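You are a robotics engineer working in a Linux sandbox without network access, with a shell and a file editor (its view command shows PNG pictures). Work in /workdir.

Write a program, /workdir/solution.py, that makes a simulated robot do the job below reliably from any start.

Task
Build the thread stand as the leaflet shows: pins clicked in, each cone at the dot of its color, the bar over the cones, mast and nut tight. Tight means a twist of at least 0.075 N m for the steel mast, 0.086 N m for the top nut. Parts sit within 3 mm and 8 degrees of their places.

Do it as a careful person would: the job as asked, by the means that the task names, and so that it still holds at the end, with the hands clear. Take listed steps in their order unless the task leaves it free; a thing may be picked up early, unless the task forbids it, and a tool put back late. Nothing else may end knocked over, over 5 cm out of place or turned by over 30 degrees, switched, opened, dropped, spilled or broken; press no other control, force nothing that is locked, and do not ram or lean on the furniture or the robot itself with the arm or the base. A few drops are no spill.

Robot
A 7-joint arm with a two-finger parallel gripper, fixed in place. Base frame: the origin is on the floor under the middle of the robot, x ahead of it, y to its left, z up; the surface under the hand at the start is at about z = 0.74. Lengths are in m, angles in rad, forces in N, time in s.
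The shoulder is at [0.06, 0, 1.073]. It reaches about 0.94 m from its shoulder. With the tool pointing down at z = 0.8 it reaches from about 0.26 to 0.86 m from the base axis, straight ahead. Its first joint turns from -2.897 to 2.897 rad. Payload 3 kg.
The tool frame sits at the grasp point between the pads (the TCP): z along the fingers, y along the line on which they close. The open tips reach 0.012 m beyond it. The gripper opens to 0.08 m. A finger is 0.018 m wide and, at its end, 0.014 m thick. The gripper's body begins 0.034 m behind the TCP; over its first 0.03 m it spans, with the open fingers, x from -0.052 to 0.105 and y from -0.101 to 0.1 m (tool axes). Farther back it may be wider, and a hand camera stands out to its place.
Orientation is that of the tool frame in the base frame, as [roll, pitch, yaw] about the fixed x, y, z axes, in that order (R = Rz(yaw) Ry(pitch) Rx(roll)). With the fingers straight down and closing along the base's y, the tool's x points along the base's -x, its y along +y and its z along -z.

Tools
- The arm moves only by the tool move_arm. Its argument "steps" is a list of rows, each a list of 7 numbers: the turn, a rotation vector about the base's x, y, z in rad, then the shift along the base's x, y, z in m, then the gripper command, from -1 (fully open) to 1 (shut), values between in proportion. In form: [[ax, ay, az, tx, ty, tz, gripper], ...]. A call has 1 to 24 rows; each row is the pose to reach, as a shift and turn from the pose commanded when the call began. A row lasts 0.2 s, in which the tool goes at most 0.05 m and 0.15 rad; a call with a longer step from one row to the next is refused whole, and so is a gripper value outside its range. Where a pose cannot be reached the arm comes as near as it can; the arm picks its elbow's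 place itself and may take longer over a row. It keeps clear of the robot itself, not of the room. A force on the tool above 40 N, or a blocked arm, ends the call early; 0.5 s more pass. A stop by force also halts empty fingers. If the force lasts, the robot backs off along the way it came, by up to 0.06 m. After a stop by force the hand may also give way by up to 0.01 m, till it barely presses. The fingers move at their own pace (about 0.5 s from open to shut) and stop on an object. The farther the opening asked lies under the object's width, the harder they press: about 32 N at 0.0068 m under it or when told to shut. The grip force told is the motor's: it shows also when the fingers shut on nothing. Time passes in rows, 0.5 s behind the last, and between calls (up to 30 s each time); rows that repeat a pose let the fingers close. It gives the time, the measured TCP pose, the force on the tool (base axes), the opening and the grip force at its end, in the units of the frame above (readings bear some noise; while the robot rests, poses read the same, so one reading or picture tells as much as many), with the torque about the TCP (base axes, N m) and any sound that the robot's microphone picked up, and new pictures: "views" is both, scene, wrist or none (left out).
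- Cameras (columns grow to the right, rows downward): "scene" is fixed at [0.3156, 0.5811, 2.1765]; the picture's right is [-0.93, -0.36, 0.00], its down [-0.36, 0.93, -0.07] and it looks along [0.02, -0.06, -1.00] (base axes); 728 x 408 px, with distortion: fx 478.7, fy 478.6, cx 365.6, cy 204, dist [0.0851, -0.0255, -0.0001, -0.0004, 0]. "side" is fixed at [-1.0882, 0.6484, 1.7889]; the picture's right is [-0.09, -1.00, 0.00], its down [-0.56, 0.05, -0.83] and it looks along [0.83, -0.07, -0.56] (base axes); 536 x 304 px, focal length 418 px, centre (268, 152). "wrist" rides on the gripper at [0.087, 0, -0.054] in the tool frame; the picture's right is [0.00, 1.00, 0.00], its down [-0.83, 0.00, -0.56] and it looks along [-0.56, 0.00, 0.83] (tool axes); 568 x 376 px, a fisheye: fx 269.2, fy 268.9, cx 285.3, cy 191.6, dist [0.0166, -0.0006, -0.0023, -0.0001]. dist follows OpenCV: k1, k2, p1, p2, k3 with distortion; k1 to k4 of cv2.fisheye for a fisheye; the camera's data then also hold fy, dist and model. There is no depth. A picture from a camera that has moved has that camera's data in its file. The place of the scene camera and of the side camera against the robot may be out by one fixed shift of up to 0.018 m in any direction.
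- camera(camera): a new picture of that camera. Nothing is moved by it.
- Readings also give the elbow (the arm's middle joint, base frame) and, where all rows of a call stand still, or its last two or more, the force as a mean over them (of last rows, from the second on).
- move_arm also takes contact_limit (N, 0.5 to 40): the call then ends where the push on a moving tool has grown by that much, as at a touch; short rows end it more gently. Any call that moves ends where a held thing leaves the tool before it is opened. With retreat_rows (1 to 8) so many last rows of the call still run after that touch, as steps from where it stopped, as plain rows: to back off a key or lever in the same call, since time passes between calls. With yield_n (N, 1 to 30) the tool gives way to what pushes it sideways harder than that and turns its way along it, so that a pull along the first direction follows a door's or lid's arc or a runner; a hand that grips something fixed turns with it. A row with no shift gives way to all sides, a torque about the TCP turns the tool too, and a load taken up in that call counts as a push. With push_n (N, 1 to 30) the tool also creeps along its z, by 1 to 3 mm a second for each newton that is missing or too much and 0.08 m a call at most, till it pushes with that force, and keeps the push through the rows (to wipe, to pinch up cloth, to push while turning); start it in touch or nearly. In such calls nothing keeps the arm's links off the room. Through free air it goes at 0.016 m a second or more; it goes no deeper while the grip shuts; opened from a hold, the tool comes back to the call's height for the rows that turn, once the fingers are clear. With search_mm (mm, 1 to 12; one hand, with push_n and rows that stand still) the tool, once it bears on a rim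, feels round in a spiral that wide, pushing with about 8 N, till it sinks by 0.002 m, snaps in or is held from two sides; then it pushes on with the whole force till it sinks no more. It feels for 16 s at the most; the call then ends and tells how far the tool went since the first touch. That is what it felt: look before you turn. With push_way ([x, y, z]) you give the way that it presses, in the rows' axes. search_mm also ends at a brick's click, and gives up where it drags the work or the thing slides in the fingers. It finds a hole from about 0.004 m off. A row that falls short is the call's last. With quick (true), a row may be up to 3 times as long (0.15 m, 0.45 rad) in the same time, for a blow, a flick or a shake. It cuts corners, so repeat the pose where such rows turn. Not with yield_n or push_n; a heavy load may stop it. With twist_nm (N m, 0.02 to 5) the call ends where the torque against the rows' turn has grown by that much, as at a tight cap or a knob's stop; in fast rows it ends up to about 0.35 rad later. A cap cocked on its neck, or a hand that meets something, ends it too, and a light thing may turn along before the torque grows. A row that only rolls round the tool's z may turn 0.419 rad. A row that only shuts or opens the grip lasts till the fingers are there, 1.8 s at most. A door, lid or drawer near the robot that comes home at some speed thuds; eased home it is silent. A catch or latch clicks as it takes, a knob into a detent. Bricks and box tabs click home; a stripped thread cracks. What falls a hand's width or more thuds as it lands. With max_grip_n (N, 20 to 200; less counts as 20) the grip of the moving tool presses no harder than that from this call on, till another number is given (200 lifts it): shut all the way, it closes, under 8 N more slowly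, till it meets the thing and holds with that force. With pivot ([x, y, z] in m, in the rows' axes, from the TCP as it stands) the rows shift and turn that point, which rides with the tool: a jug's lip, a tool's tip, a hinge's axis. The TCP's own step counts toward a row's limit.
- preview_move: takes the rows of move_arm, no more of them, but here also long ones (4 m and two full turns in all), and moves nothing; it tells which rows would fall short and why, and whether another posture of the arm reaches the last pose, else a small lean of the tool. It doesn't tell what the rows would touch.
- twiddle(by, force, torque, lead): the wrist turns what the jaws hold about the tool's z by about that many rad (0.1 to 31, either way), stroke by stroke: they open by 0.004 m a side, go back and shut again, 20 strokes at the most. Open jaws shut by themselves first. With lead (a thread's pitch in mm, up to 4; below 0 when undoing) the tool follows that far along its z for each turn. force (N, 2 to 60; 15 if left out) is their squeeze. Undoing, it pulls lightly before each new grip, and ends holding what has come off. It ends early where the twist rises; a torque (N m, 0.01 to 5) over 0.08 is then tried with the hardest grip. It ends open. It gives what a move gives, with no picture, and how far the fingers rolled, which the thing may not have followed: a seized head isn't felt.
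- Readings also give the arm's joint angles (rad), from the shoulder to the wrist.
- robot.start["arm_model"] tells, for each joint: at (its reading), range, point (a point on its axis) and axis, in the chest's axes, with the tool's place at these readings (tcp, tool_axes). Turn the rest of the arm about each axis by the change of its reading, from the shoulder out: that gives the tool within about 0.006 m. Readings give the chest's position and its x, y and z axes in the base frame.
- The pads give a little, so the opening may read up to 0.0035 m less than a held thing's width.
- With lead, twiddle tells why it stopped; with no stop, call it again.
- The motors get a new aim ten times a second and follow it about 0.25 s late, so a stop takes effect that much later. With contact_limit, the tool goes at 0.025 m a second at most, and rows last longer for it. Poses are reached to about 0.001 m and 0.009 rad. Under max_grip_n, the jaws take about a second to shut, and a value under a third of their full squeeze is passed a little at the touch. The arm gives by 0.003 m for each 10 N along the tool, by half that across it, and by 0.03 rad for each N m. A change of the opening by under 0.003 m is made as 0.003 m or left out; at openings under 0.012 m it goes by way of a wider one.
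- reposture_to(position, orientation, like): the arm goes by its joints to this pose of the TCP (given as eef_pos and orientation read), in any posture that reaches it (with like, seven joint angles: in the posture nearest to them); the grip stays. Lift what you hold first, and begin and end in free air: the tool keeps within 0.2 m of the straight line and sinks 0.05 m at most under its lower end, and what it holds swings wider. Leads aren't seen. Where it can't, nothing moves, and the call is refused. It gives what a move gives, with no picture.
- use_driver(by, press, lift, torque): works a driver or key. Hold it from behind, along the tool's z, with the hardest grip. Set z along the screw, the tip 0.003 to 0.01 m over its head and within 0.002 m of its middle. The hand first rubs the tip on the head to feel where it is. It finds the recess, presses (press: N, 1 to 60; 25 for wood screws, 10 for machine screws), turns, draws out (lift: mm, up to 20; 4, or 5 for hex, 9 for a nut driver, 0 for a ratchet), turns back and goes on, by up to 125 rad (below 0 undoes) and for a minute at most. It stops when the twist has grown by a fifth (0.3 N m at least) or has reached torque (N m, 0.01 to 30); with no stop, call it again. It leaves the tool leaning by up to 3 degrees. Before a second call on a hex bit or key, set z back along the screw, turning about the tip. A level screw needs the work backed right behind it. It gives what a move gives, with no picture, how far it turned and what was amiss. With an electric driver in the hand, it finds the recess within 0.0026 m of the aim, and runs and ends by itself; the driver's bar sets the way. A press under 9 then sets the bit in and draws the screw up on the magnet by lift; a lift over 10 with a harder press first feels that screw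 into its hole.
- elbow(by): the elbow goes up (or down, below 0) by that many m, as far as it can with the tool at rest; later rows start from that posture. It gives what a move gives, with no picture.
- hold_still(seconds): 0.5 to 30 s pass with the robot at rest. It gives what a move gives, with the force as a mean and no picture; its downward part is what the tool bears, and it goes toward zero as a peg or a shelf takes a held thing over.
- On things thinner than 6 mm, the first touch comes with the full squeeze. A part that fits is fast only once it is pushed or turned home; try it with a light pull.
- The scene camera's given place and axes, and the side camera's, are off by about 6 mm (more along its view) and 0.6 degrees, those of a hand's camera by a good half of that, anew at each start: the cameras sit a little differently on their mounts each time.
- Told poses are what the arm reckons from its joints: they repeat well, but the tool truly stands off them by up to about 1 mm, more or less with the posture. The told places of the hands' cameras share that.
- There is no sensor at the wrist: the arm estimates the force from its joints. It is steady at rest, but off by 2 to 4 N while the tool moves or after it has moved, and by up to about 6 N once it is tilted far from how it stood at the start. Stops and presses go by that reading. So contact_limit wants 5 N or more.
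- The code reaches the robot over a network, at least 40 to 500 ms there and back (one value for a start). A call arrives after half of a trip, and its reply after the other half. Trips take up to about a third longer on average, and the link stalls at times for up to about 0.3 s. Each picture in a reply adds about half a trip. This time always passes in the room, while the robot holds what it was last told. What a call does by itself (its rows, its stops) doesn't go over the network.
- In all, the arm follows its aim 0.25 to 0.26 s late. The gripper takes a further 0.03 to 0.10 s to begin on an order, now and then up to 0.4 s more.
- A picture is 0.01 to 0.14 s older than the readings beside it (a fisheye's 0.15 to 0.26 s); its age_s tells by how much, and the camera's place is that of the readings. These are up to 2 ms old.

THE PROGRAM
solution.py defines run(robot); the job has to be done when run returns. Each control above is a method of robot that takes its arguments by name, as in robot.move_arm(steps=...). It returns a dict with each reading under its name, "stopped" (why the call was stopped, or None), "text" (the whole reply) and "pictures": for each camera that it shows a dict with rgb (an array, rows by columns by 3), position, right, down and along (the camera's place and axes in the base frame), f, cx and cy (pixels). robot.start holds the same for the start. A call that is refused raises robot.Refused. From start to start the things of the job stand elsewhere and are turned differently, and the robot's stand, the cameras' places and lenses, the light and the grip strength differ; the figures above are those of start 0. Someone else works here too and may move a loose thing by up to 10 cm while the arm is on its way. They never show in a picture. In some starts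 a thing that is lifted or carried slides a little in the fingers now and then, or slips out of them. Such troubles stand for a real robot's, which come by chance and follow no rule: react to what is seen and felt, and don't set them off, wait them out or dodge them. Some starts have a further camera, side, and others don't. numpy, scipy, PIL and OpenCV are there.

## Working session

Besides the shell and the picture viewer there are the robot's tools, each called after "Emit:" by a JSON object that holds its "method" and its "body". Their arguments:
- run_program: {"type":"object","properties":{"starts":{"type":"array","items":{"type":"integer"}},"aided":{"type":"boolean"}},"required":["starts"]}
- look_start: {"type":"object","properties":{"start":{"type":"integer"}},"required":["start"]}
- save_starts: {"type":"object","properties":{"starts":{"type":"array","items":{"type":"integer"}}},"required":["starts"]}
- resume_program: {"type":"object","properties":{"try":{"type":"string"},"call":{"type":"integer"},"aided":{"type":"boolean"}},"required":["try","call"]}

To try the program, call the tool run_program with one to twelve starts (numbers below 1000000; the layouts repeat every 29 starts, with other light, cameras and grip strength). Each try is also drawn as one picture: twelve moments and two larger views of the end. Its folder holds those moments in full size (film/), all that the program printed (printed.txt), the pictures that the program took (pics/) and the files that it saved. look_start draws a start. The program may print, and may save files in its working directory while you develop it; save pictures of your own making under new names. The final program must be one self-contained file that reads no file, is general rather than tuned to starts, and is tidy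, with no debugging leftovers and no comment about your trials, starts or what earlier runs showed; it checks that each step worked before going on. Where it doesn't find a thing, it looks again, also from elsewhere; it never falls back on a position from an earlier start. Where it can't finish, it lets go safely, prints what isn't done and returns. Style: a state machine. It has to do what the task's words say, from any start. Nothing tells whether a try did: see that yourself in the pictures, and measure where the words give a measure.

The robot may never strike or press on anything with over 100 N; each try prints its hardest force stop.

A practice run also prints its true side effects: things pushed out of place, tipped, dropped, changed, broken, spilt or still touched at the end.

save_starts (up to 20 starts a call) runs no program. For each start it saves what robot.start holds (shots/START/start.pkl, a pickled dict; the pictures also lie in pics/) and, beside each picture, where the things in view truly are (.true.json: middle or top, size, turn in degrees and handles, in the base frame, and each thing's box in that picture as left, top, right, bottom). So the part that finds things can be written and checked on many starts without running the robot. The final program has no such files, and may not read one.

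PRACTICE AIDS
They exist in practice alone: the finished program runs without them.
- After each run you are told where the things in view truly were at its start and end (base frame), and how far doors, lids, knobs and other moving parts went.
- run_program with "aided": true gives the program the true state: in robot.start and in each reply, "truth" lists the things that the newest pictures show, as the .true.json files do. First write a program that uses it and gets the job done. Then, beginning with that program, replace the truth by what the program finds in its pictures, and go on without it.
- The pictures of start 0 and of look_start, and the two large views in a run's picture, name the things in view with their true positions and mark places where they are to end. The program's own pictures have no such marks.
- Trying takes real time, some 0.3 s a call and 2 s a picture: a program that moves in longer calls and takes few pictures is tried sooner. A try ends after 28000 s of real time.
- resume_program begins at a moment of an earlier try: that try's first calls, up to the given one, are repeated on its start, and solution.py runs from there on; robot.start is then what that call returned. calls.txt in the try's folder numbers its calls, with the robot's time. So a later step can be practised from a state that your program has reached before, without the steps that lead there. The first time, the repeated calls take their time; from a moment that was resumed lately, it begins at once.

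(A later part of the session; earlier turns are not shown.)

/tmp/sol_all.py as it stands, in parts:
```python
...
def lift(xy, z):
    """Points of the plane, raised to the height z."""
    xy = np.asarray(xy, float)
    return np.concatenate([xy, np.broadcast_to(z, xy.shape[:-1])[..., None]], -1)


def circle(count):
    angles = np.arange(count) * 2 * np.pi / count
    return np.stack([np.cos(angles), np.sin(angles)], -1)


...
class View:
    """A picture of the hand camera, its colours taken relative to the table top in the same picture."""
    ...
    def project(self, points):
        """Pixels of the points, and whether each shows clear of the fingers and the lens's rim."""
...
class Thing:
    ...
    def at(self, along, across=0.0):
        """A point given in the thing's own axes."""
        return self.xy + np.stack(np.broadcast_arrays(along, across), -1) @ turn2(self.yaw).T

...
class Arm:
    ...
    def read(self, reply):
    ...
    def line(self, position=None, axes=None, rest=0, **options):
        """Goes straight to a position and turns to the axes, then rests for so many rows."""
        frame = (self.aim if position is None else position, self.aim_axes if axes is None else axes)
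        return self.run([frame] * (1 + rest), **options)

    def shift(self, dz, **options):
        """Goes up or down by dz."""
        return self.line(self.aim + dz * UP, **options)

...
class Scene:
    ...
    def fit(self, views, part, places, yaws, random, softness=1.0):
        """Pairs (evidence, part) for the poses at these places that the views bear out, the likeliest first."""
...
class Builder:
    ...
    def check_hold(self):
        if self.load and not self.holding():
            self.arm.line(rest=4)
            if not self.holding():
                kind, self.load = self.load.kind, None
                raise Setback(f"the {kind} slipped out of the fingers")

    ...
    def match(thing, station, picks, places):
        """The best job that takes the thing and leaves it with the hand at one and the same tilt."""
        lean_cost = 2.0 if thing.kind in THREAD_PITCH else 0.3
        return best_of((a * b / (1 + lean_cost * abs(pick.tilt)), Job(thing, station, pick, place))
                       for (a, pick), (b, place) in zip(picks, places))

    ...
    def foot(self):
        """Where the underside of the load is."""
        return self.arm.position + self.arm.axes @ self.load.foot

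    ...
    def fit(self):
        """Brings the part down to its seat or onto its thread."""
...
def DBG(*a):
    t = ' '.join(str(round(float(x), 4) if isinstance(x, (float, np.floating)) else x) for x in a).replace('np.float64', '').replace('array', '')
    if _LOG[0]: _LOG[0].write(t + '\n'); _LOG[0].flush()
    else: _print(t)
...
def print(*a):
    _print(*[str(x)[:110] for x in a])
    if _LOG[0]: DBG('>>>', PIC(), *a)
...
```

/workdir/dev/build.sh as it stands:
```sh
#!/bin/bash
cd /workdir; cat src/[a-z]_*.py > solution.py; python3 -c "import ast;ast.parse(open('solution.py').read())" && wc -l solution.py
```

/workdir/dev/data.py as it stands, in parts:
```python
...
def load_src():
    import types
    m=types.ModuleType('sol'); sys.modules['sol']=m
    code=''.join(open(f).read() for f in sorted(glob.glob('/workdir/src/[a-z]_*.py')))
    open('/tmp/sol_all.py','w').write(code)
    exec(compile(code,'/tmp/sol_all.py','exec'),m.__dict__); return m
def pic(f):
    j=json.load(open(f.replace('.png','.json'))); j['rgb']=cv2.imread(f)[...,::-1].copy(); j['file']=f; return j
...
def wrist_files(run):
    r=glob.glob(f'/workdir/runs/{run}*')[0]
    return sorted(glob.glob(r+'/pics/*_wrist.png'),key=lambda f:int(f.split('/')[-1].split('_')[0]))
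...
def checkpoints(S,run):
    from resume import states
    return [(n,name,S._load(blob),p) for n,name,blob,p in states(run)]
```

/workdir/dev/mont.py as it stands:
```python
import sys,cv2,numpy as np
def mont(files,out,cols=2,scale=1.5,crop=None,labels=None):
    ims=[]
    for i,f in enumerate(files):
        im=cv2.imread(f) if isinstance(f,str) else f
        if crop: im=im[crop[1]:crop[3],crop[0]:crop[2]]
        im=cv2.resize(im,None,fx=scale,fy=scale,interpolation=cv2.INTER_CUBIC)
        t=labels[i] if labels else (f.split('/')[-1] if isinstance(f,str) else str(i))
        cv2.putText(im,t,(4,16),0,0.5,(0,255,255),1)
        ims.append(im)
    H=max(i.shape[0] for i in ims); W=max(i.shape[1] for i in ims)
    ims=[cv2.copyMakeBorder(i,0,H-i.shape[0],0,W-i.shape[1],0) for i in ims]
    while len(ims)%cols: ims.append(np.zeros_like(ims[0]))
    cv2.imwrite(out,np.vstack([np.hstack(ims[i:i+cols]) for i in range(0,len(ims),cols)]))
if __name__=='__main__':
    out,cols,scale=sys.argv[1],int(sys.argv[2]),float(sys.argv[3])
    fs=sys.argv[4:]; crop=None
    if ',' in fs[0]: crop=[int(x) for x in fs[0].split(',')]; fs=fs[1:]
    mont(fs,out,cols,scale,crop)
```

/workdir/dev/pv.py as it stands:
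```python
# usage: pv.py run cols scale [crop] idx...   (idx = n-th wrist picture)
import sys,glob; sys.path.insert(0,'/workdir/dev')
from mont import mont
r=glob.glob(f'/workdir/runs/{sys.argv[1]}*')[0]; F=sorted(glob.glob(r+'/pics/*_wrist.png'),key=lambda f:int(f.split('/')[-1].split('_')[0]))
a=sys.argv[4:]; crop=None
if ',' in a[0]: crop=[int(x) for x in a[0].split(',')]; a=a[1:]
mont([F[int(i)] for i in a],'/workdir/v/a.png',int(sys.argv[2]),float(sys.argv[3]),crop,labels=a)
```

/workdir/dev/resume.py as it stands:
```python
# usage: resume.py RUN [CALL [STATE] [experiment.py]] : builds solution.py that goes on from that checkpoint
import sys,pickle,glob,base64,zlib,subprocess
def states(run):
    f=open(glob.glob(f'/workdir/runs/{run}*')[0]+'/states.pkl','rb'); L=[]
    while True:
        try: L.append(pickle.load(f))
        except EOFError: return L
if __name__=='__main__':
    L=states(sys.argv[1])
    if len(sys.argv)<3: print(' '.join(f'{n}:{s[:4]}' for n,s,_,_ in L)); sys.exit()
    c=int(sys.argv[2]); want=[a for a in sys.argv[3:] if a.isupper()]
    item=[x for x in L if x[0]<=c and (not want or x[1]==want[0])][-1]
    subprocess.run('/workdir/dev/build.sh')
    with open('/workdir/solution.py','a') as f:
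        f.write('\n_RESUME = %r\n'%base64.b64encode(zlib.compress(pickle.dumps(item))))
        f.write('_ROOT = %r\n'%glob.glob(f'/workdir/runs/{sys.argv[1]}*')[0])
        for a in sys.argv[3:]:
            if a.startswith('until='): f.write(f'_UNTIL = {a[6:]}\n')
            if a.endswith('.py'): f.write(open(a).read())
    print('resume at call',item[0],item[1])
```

View /workdir/v/a.png

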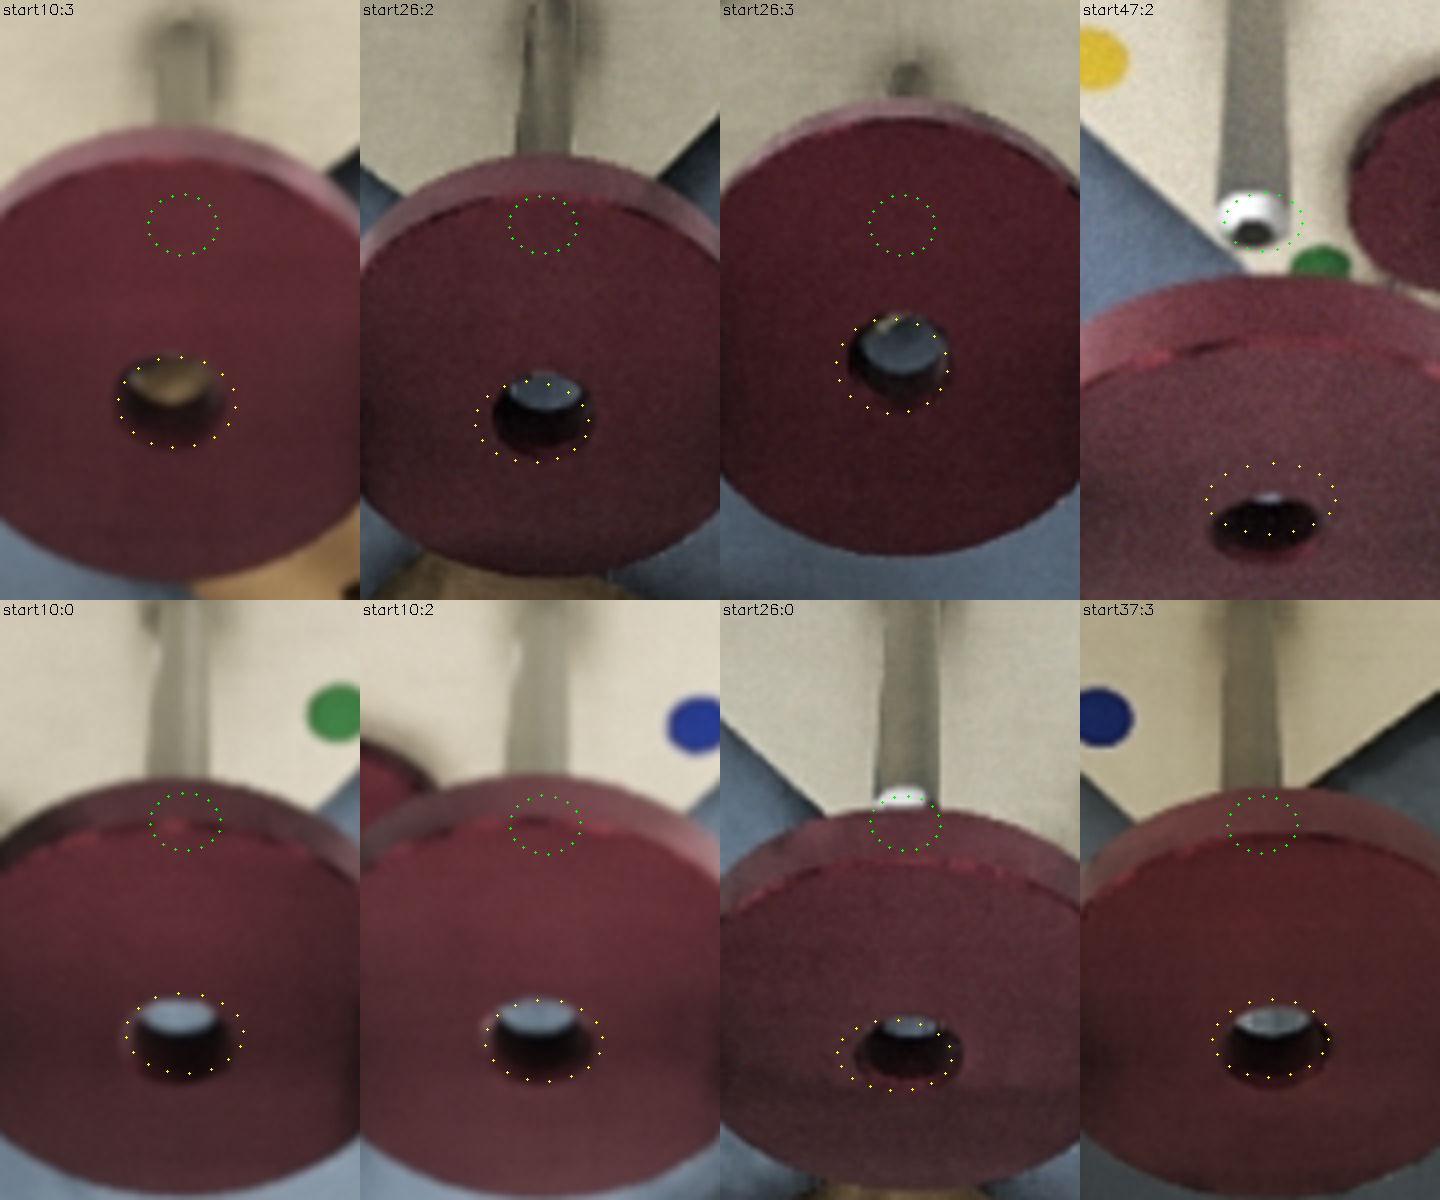

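```bash
cd /workdir && cat > /tmp/pt.py <<'E'
import glob,re
rows=[]
for r in sorted(glob.glob('/workdir/runs/0[34]*')):
    try: L=open(r+'/debug.txt').read().split('\n== ')
    except: continue
    for j in L:
        if not re.match(r'pad -?0',j): continue
        h=j.split('\n')[0]; tilt=re.search(r'tilt (-?\d+)',h)[1]
        g=re.search(r'grip (\S+) (\S+)',j); lo=re.search(r'lowered \[(.*?)\]',j); st=re.findall(r'>>> \S+ (\w+:.{0,25})',j)
        if not lo or st and st[0].startswith('carry'): continue
        rows.append((int(tilt),r.split('/')[-1],h.split()[1],g and g[1],g and g[2],float(lo[1].split()[2]),st[:1]))
import collections
c=collections.Counter((t,z>-38) for t,_,_,_,_,z,_ in rows); print(sorted(c.items()))
for r in sorted(rows):
    if r[0] or r[5]>-38: print(*r)
import numpy as np
print(np.percentile([float(r[4]) for r in rows if not r[0]],[0,10,50,90,100]))
E
python3 /tmp/pt.py; sed -n 135,346p src/e_plan.py | grep -n "def grips" -A32
```

```text
[((-40, False), 1), ((-30, False), 6), ((-25, False), 2), ((-25, True), 1), ((-20, False), 11), ((-16, False), 2), ((-16, True), 1), ((-12, False), 3), ((-12, True), 2), ((-8, False), 22), ((-4, False), 14), ((-4, True), 1), ((0, False), 7), ((0, True), 1), ((4, False), 6), ((8, False), 4), ((8, True), 1), ((12, False), 6), ((12, True), 1)]
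-40 031_start11 -0.125 0.0486 2.0 -43.1 []
-30 039_start14 0.125 0.0485 2.9 -42.8 []
-30 039_start21 0.125 0.047 2.8 -42.4 []
-30 040_start24 0.055 0.0478 4.0 -43.3 []
-30 040_start26 0.055 0.048 1.9 -43.1 []
-30 040_start36 -0.055 0.0492 2.2 -42.8 []
-30 040_start64 0.125 0.0484 2.9 -43.6 []
-25 031_start0 -0.125 0.0483 2.5 -43.4 []
-25 040_start26 -0.125 0.0487 2.0 -16.9 ['verify: the pad does not show in']
-25 040_start30 0.125 0.0486 2.1 -43.2 []
-20 039_start15 0.125 0.048 2.6 -43.2 []
-20 039_start16 0.125 0.0486 2.3 -43.6 []
-20 039_start20 -0.125 0.0488 2.5 -43.4 []
-20 039_start21 -0.125 0.0482 3.3 -43.1 []
-20 039_start22 0.125 0.0485 3.1 -42.9 []
-20 040_start24 0.125 0.0484 3.3 -42.8 []
-20 040_start26 0.125 0.0487 2.9 -42.69 []
-20 040_start33 0.125 0.0487 2.2 -43.1 []
-20 040_start37 -0.125 0.0486 1.9 -42.8 []
-20 040_start41 0.125 0.0486 2.4 -43.0 []
-20 040_start47 0.055 0.0483 2.9 -42.9 []
-16 036_start5 -0.055 0.0483 2.7 -43.3 []
-16 039_start10 -0.125 0.049 2.7 -8.11 []
-16 040_start36 -0.125 0.0488 2.0 -43.2 []
-12 039_start22 -0.125 0.0485 1.9 -43.0 []
-12 040_start24 -0.125 0.0467 5.5 -42.7 []
-12 040_start26 -0.125 0.0468 4.0 -13.0 ['verify: the pad does not show in']
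-12 040_start32 -0.125 0.0483 2.5 -11.5 []
-12 040_start36 0.055 0.0485 2.3 -42.9 []
-8 031_start11 -0.055 0.0485 2.1 -43.2 []
-8 031_start2 -0.055 0.0483 2.3 -43.0 []
-8 036_start13 -0.055 0.0486 2.4 -42.7 []
-8 036_start5 0.055 0.0479 2.9 -42.8 []
-8 039_start10 -0.055 0.0493 3.3 -43.3 []
-8 039_start10 0.125 0.049 3.7 -43.2 []
-8 039_start13 -0.055 0.0483 2.2 -42.5 []
-8 039_start14 -0.125 0.0488 3.2 -42.9 []
-8 039_start15 -0.125 0.0485 3.2 -43.4 []
-8 039_start16 -0.055 0.0486 2.1 -43.3 []
-8 039_start20 0.055 0.048 2.4 -43.5 []
-8 039_start21 -0.055 0.0482 2.2 -43.2 []
-8 039_start22 -0.055 0.0488 2.5 -42.8 []
-8 040_start24 -0.055 0.0472 4.0 -43.5 []
-8 040_start30 -0.055 0.0486 2.4 -43.4 []
-8 040_start30 -0.125 0.0483 2.9 -43.3 []
-8 040_start36 0.125 0.0488 1.9 -42.4 []
-8 040_start37 0.055 0.0492 3.3 -43.5 []
-8 040_start37 0.125 0.0489 2.7 -42.8 ['verify: the pad does not show in']
-8 040_start47 -0.055 0.0486 2.4 -42.8 []
-8 040_start47 0.125 0.0486 2.8 -43.1 []
-8 040_start64 -0.055 0.0486 3.5 -42.6 []
-4 031_start0 -0.055 0.049 3.2 -42.7 []
-4 031_start0 0.055 0.0486 2.2 -43.1 []
-4 039_start10 0.055 0.0485 3.2 -43.8 []
-4 039_start14 -0.055 0.0485 3.7 -42.1 []
-4 039_start14 0.055 0.0472 3.9 -43.0 []
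-4 039_start15 -0.055 0.0488 1.8 -42.7 []
-4 039_start21 0.055 0.0482 2.6 -1.0 ['fit: the pad did not find its']
-4 039_start21 0.055 0.0484 2.2 -43.5 []
-4 040_start26 -0.055 0.0484 2.8 -43.0 []
-4 040_start32 -0.055 0.0485 3.4 -42.9 []
-4 040_start32 0.055 0.0469 5.1 -43.5 []
-4 040_start33 -0.055 0.0468 3.7 -43.7 []
-4 040_start33 0.055 0.0479 2.6 -42.9 []
-4 040_start41 -0.055 0.0488 2.0 -42.8 []
-4 040_start41 -0.125 0.0464 3.2 -42.4 []
0 040_start47 -0.125 0.0483 1.9 -15.3 []
4 031_start11 0.055 0.0471 3.0 -43.0 []
4 039_start13 -0.125 0.0485 2.8 -43.1 []
4 039_start15 0.055 0.049 3.3 -43.0 []
4 039_start22 0.055 0.0488 2.6 -42.4 []
4 040_start30 0.055 0.0486 2.3 -43.1 []
4 040_start41 0.055 0.0484 2.3 -43.8 []
8 031_start11 0.125 0.0485 2.9 -42.7 []
8 031_start2 0.125 0.0474 2.7 -42.7 []
8 036_start5 -0.125 0.0486 2.6 -43.0 []
8 039_start16 0.055 0.0486 1.4 -42.8 []
8 040_start37 0.125 0.0486 1.8 -10.9 []
12 031_start2 0.055 0.0486 2.6 -43.1 []
12 036_start13 0.055 0.0483 2.9 -42.6 []
12 039_start13 0.055 0.0485 1.9 -43.1 []
12 039_start13 0.125 0.0483 2.3 -8.7 []
12 039_start20 -0.055 0.0486 2.2 -43.2 []
12 040_start37 -0.055 0.0489 2.6 -43.2 []
12 040_start64 0.055 0.0484 3.1 -42.9 []
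[1.9  2.04 2.6  2.95 3.3 ]
185:    def grips(self, point, yaws, obstacles, opening, headroom, spare_roll=0.0, insets=(0.0,), floor=TABLE):
186-        """For each tilt, the best way to stand at the point, or short of it by an inset: (merit, pose)."""
187-        best, obstacles = [], obstacles[obstacles[:, 2] >= floor]
188-        for tilt in self.TILTS:
189-            options = []
190-            for inset, yaw in itertools.product(insets, yaws):
191-                pose = Pose(point - lift(inset * np.sign(tilt) * heading(yaw), 0.0), yaw, tilt).over(floor)
192-                merit = self.merit(pose, obstacles, opening, headroom, spare_roll, floor=floor)
193-                options.append(((1 - 50 * inset) * merit, pose))
194-            best.append(best_of(options))
195-        return best
196-
197-    def touches(self, points, yaws, obstacles):
198-        """The best few poses that have the fingertips on one of the points."""
199-        options = []
200-        for point, tilt in itertools.product(points, self.TILTS):
201-            poses = [Pose(point - pointing(yaw, tilt) @ fingertip(tilt), yaw, tilt) for yaw in yaws]
202-            options.append(best_of((self.merit(pose, obstacles, DRAG_OPENING, 0.03) / (1 + 0.3 * abs(tilt)), pose)
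203-                                   for pose in poses))
204-        return ranked(options)[:16]
205-
206-    def stroke(self, starts, shift, obstacles, opening):
207-        """The two ends of a free, level stroke by the shift from one of the poses, or None."""
208-        for start in starts:
209-            way = [replace(start, position=start.position + lift(share * shift, 0.0)) for share in np.linspace(0, 1, 7)]
210-            if all(self.merit(pose, obstacles, opening, 0.03) > 0.2 for pose in way):
211-                return start, way[-1]
212-        return None
```

```bash
cd /workdir && ls runs/040_start26; grep -n "== pad -0.125" -A14 runs/040_start26/debug.txt | cut -c1-150 | head -34; grep -n "== pin -0.125" -A16 runs/040_start26/debug.txt | cut -c1-150; sed -n 200,204p runs/040_start26/calls.txt | cut -c1-250
```

```text
calls.txt
debug.txt
film
film.png
pics
printed.txt
solution.py
states.pkl
105:== pad -0.125 from [0.23 0.73] r 0.75 tilt -12/-12 lean 0 merit 0.88 rel 83 -> 38 
106-  seen [ 0.1  -0.07]
107-  redness 0.6561 12
108-  there True c211/p66
109-  at [ 0.1   0.28 -0.61] swivel -13
110-   !! 216 move_arm None stopped in row 2: the held thing left the tool; the commanded pose is now the measured one
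111-  grip 0.0468 4.0 c218/p67
112-  base 2 [[-0.2, -0.5], [-0.1, -0.5]]
113-  arrive c221/p68 0.0468
114-  felt 5831 0
115-  over [-1.45  0.16  2.5 ] swivel 0
116-  lowered [ -0.85   0.36 -13.  ] 
117-  base 4 [ 0.2   0.16 -0.03]
118-  base 4 [0.43 0.14 0.06]
119-  base 4 [-0.14  0.05  0.02]
--
139:== pad -0.125 from [0.36 0.34] r 0.46 tilt -25/-25 lean 0 merit 0.63 rel 111 -> 48 
140-  seen [ 0.57 -1.28]
141-  redness 0.7818 12
142-  there True c326/p131
143-  at [ 0.22  0.4  -0.18] swivel -0
144-  grip 0.0487 2.0 c332/p132
145-  base 3 [ 0.1 -0.3  0. ]
146-  arrive c335/p133 0.0487
147-  felt 7185 0
148-  over [-0.03  0.17  2.7 ] swivel -2
149-  lowered [  0.16   0.1  -16.9 ] 
150-  base 4 [-0.3   0.51  0.03]
151-  base 4 [ 0.45 -0.58 -0.02]
152-  base 4 [-0.31  0.32 -0.09]
153->>> c350/p136 verify: the pad does not show in its place
48:== pin -0.125 from [0.37 0.61] r 0.69 tilt -4/-4 lean 0 merit 0.96 rel 27 -> 38 
49-  rod 0.76
50-  seen [-0.35  0.97]
51-  there True c113/p42
52-  at [ 0.34 -0.75 -0.2 ] swivel -5
53-  grip 0.0081 42.2 c119/p43
54-  base 3 [[-0.0, -0.2], [-0.0, -0.3], [0.1, -0.3]]
55-  arrive c122/p44 0.009
56-  over [-0.5   0.04  2.1 ] swivel -0
57-  lowered [ 0.97 -0.07 -5.5 ] 
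58-  press 25 snap -0.0006
59-  base 5 [-0.24  0.09  0.02]
60-  rod stands 0.5638
61-  done c134/p45 459.1 
62-== pin 0.125 from [0.44 0.56] r 0.67 tilt -16/-16 lean 0 merit 0.86 rel 4 -> -45 
63-  rod 0.8
64-  seen [0.06 0.53]
200 630.5 s move_arm
201 631.5 s move_arm
202 632.6 s move_arm
203 636.6 s move_arm
204 638.0 s move_arm
```

```bash
cd /workdir && cat > dev/pintop.py <<'E'
from data import *
S=load_src()
run=sys.argv[1]; F=wrist_files(run)
C=[x for x in checkpoints(S,run) if x[1]=='FIT' and x[2].load.kind=='pad']
n,name,b,p=C[int(sys.argv[2])]
xy=b.scene.base.at(b.job.station); ims=[]
for i in range(p-26,p+1):
    v=S.View(pic(F[i]),b.scene.mount,b.scene.table,0.05)
    top,ok=v.project(S.lift(xy,0.829))
    if not ok or min(top)<26 or top[0]>540: continue
    im=v.picture['rgb'][...,::-1]; Z=5
    x0,y0=int(top[0])-25,int(top[1])-25
    crop=cv2.resize(im[y0:y0+50,x0:x0+50],None,fx=Z,fy=Z,interpolation=cv2.INTER_CUBIC)
    for q in v.project(S.lift(xy+0.0025*S.circle(8),0.829))[0]: cv2.circle(crop,(int((q[0]-x0+.5)*Z),int((q[1]-y0+.5)*Z)),1,(0,255,0),-1)
    for q in v.project(S.lift(xy+0.0045*S.circle(8),0.754))[0]: cv2.circle(crop,(int((q[0]-x0+.5)*Z),int((q[1]-y0+.5)*Z)),1,(0,0,255),-1)
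    cv2.putText(crop,str(i),(2,14),0,0.5,(0,0,0),1); ims.append(crop)
ims=ims[-10:]
while len(ims)%5: ims.append(ims[0]*0)
cv2.imwrite('/workdir/v/a.png',np.vstack([np.hstack(ims[i:i+5]) for i in range(0,len(ims),5)]))
E
cd dev && python3 pintop.py 040_start26 2
```

```text
(no output)
```

View /workdir/v/a.png

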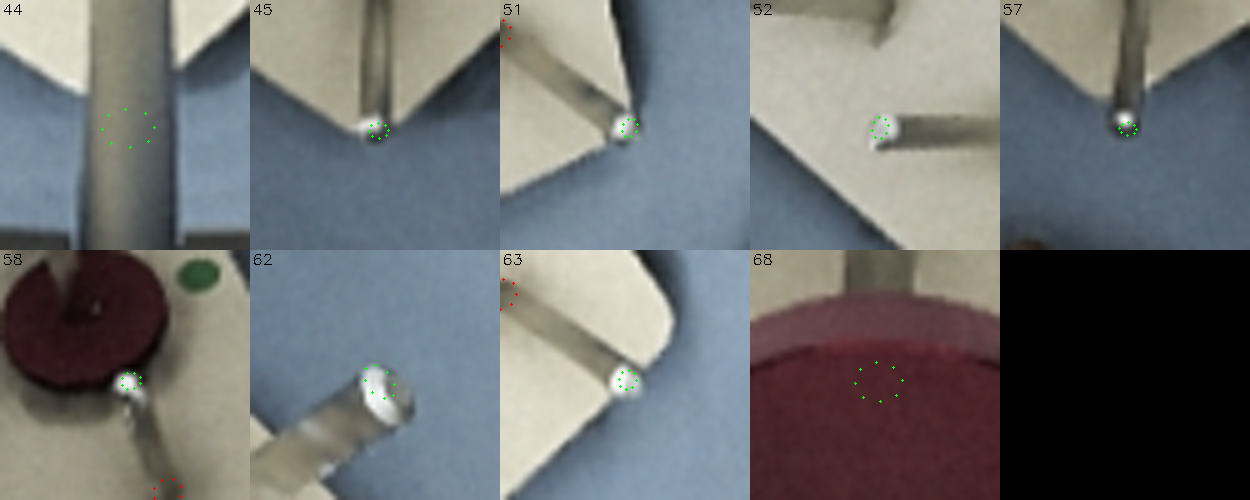

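```bash
cd /workdir && cat > /tmp/x1.py <<'E'

def _lower(self, z):
    for _ in range(5):
        before = self.foot[2]
        stopped = self.arm.shift(z - before, step=0.003, rest=1, contact_limit=6, views='wrist')
        T = [t for t in self.arm.reply.get('truth', []) if 'pad' in t['name'] or 'felt' in t['name']]
        T = [np.array(t['centre']) - self.foot for t in T]; T = min(T, key=np.linalg.norm) * 1e3 if T else None
        DBG('   low', (self.foot[2] - 0.829) * 1e3, self.arm.reply['ft_force'], self.arm.reply['moment'], self.arm.width, self.arm.reply['grasp_force'], T, (stopped or '')[:90])
        self.check_hold()
        if not stopped or before - self.foot[2] < 0.0015 or self.foot[2] < z + 0.002:
            break
Builder.lower = _lower
def EXPERIMENT(b):
    b.fit()
    b.arm.line(rest=2, views='wrist')
E
python3 dev/resume.py 040_start26 224 FIT /tmp/x1.py
```

```text
2560 solution.py
resume at call 222 FIT
```

Emit:
{"method": "resume_program", "body": {"try": "040_start26", "call": 222, "aided": true}}

```text
start 26: the program ran to its end; ended at 703 s after 10 calls; force stops 0; side effects: none; picture: runs/041_start26/film.png
truly, at the start (base frame, m): thread stand base middle [0.488, 0.276, 0.754], turned -45.0 degrees; felt pad middle [0.195, 0.316, 0.744], turned -35.0 degrees; cone holder middle [0.618, 0.286, 0.756], turned -131.0 degrees; yellow thread cone middle [0.713, -0.026, 0.796], turned -10.0 degrees; felt pad middle [0.234, 0.727, 0.744], turned 102.0 degrees; cone holder middle [0.664, 0.251, 0.756], turned 146.0 degrees; green thread cone middle [0.637, 0.07, 0.796], turned -30.0 degrees; felt pad middle [0.321, 0.423, 0.744], turned -53.0 degrees; cone holder middle [0.485, 0.12, 0.756], turned -167.0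 degrees; red thread cone middle [0.535, -0.022, 0.796], turned 14.0 degrees; felt pad middle [0.201, 0.502, 0.744], turned -50.0 degrees; cone holder middle [0.379, 0.208, 0.756], turned -173.0 degrees; blue thread cone middle [0.709, 0.153, 0.796], turned -103.0 degrees; thread guide bar middle [0.344, 0.163, 0.745], turned -43.0 degrees; spool pin middle [0.439, 0.555, 0.788], turned -41.0 degrees; spool pin middle [0.407, 0.583, 0.788], turned -41.0 degrees
truly, at the end (base frame, m): thread stand base middle [0.488, 0.276, 0.754], turned -45.0 degrees; felt pad middle [0.195, 0.316, 0.744], turned -35.0 degrees; cone holder middle [0.618, 0.286, 0.756], turned -131.0 degrees; yellow thread cone middle [0.713, -0.026, 0.796], turned -10.0 degrees; felt pad middle [0.399, 0.364, 0.758], turned 28.0 degrees; cone holder middle [0.664, 0.251, 0.756], turned 146.0 degrees; green thread cone middle [0.637, 0.07, 0.796], turned -30.0 degrees; felt pad middle [0.527, 0.237, 0.758], turned -169.0 degrees; cone holder middle [0.485, 0.12, 0.756], turned -167.0 degrees; red thread cone middle [0.535, -0.022, 0.796], turned 14.0 degrees; felt pad middle [0.448, 0.315, 0.758], turned -45.0 degrees; cone holder middle [0.379, 0.208, 0.756], turned -173.0 degrees; blue thread cone middle [0.709, 0.153, 0.796], turned -103.0 degrees; thread guide bar middle [0.344, 0.163, 0.745], turned -43.0 degrees; spool pin middle [0.577, 0.188, 0.787], turned -126.0 degrees; spool pin middle [0.448, 0.314, 0.787], turned -51.0 degrees
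```

```bash
cd /workdir && r=$(ls -d runs/* | tail -1); echo $r; cut -c1-260 $r/debug.txt; ls $r/pics | grep -c wrist.png
```

```text
runs/041_start26
  over [-0.34  0.19  2.8 ] swivel 0
   low -3.8973 [0.0, 0.1, -3.2] [-0.05, 0.13, 0.24] 0.0468 4.9 [ 0.51 -1.13  4.9 ] stopped in row 4: the force on the tool changed by as much as was asked; the commanded pos
   low -4.3973 [0.9, -0.5, -1.4] [-0.01, 0.08, 0.13] 0.0468 4.7 [ 0.31 -0.63  5.4 ] stopped in row 2: the force on the tool changed by as much as was asked; the commanded pos
  lowered [ 0.26  0.99 -4.4 ] 
3
```

```bash
cd /workdir && sed -n '120,138p;154,200p' runs/040_start26/debug.txt | grep -v "unw" | cut -c1-130; python3 dev/pv.py 040_start26 4 1.3 170,40,400,270 69 70 71 99 134 135 136 164
```

```text
>>> c237/p71 verify: the pad does not show in its place
survey c263/p92 base(0.486,0.276,-45) rack(0.370,0.612,140) leaf(0.656,0.390,312) bar(0.344,0.166,138) cone(0.707,0.154) cone(0.71
  seek pad [((0.35), [0.382, 0.401, 0.781]), ((0.35), [0.382, 0.401, 0.782]), ((0.32), [0.375, 0.413, 0.766])]
  refit 0.16 ([0.4029, 0.3731, 0.7769], ([-59.48,  52.15]))
  close c269/p96
  refit 0.2511 ([0.388, 0.3646, 0.7826], ([52.76, 87.06]))
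  close c276/p100
== pad None from [0.39 0.36] r 0.49 tilt -4/-4 lean 90 merit -0.82 rel -55 -> -55 [0.33 0.3 ]
  touch [ 0.38  0.39 -2.3 ] [0.2, 0.8, 0.7] stopped in row 9: the force on the tool changed by as much as was asked; the commanded
  press [-0.12 -0.31 -3.8 ] [0.3, 0.8, -2.1]
  dragged [ 0.02  0.46 -4.2 ] None [0.6, 0.0, -2.0] c285/p103
survey c313/p124 base(0.486,0.276,-45) rack(0.370,0.612,140) leaf(0.656,0.386,312) bar(0.340,0.166,138) cone(0.707,0.154) cone(0.7
  seek pad [((0.75), [0.359, 0.344, 0.76]), ((0.75), [0.359, 0.344, 0.76]), ((0.51), [0.368, 0.336, 0.777])]
  refit 0.5678 ([0.3591, 0.3445, 0.7575], ([91.16,  1.25]))
  close c322/p128
survey c389/p166 base(0.486,0.276,-45) rack(0.370,0.612,140) leaf(0.655,0.390,312) bar(0.343,0.166,138) cone(0.707,0.154) cone(0.7
  seek pad [((0.41), [0.383, 0.388, 0.785]), ((0.41), [0.383, 0.388, 0.785]), ((0.35), [0.404, 0.374, 0.793])]
  refit 0.2643 ([0.4073, 0.3632, 0.7739], ([315.62,  45.64]))
  close c394/p170
  refit 0.2839 ([0.3918, 0.3692, 0.7794], ([42.01, 74.9 ]))
  close c403/p174
== pad None from [0.39 0.37] r 0.49 tilt -45/9 lean 75 merit 0.27 rel 9 -> -48 [0.2 0.7]
  there True c405/p175
   ** steer 2 c408/p175 [0.6, 2.4, -2.0] stopped in row 2: the force on the tool changed by as much as was asked; the commanded po
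   ** steer 2 c409/p175 [-1.0, -1.6, 0.2] stopped in row 1: the force on the tool changed by as much as was asked; the commanded p
  at [ 0.88  0.18 15.29] swivel -3
>>> c409/p175 pick: the fingers did not get round the pad
survey c446/p206 base(0.486,0.276,-45) rack(0.370,0.612,140) leaf(0.656,0.390,312) bar(0.340,0.166,138) cone(0.635,0.071) cone(0.7
  seek pad [((0.43), [0.396, 0.386, 0.793]), ((0.43), [0.396, 0.386, 0.793]), ((0.36), [0.427, 0.365, 0.793])]
  refit 0.2604 ([0.4019, 0.3698, 0.7798], ([132.38,  83.  ]))
  close c452/p210
  refit 0.2292 ([0.4025, 0.3808, 0.7805], ([-176.19,   80.91]))
  close c459/p214
== pad None from [0.41 0.37] r 0.50 tilt -45/18 lean 83 merit 0.50 rel 86 -> -48 [0.2 0.7]
  there True c460/p215
   ** steer 2 c463/p215 [0.6, 0.5, -1.3] stopped in row 2: the force on the tool changed by as much as was asked; the commanded po
   ** steer 2 c464/p215 [0.2, -2.5, -1.3] stopped in row 1: the force on the tool changed by as much as was asked; the commanded p
  at [-0.01  0.39 13.34] swivel -9
>>> c464/p215 pick: the fingers did not get round the pad
survey c505/p247 base(0.486,0.276,-45) rack(0.370,0.612,140) leaf(0.655,0.390,312) bar(0.343,0.166,138) cone(0.707,0.154) cone(0.7
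  seek pad [((0.43), [0.396, 0.389, 0.796]), ((0.43), [0.396, 0.389, 0.796]), ((0.29), [0.38, 0.398, 0.778])]
  refit 0.2841 ([0.4034, 0.3671, 0.7805], ([134.5 ,  61.83]))
  close c511/p251
  refit 0.2206 ([0.3911, 0.3737, 0.7855], ([76.92, 89.83]))
  close c516/p255
  refit 0.2479 ([0.394, 0.3739, 0.7801], ([137.68,  60.62]))
  close c525/p259
== pad None from [0.41 0.36] r 0.50 tilt -45/17 lean 62 merit 0.38 rel 88 -> -48 [0.2 0.7]
```

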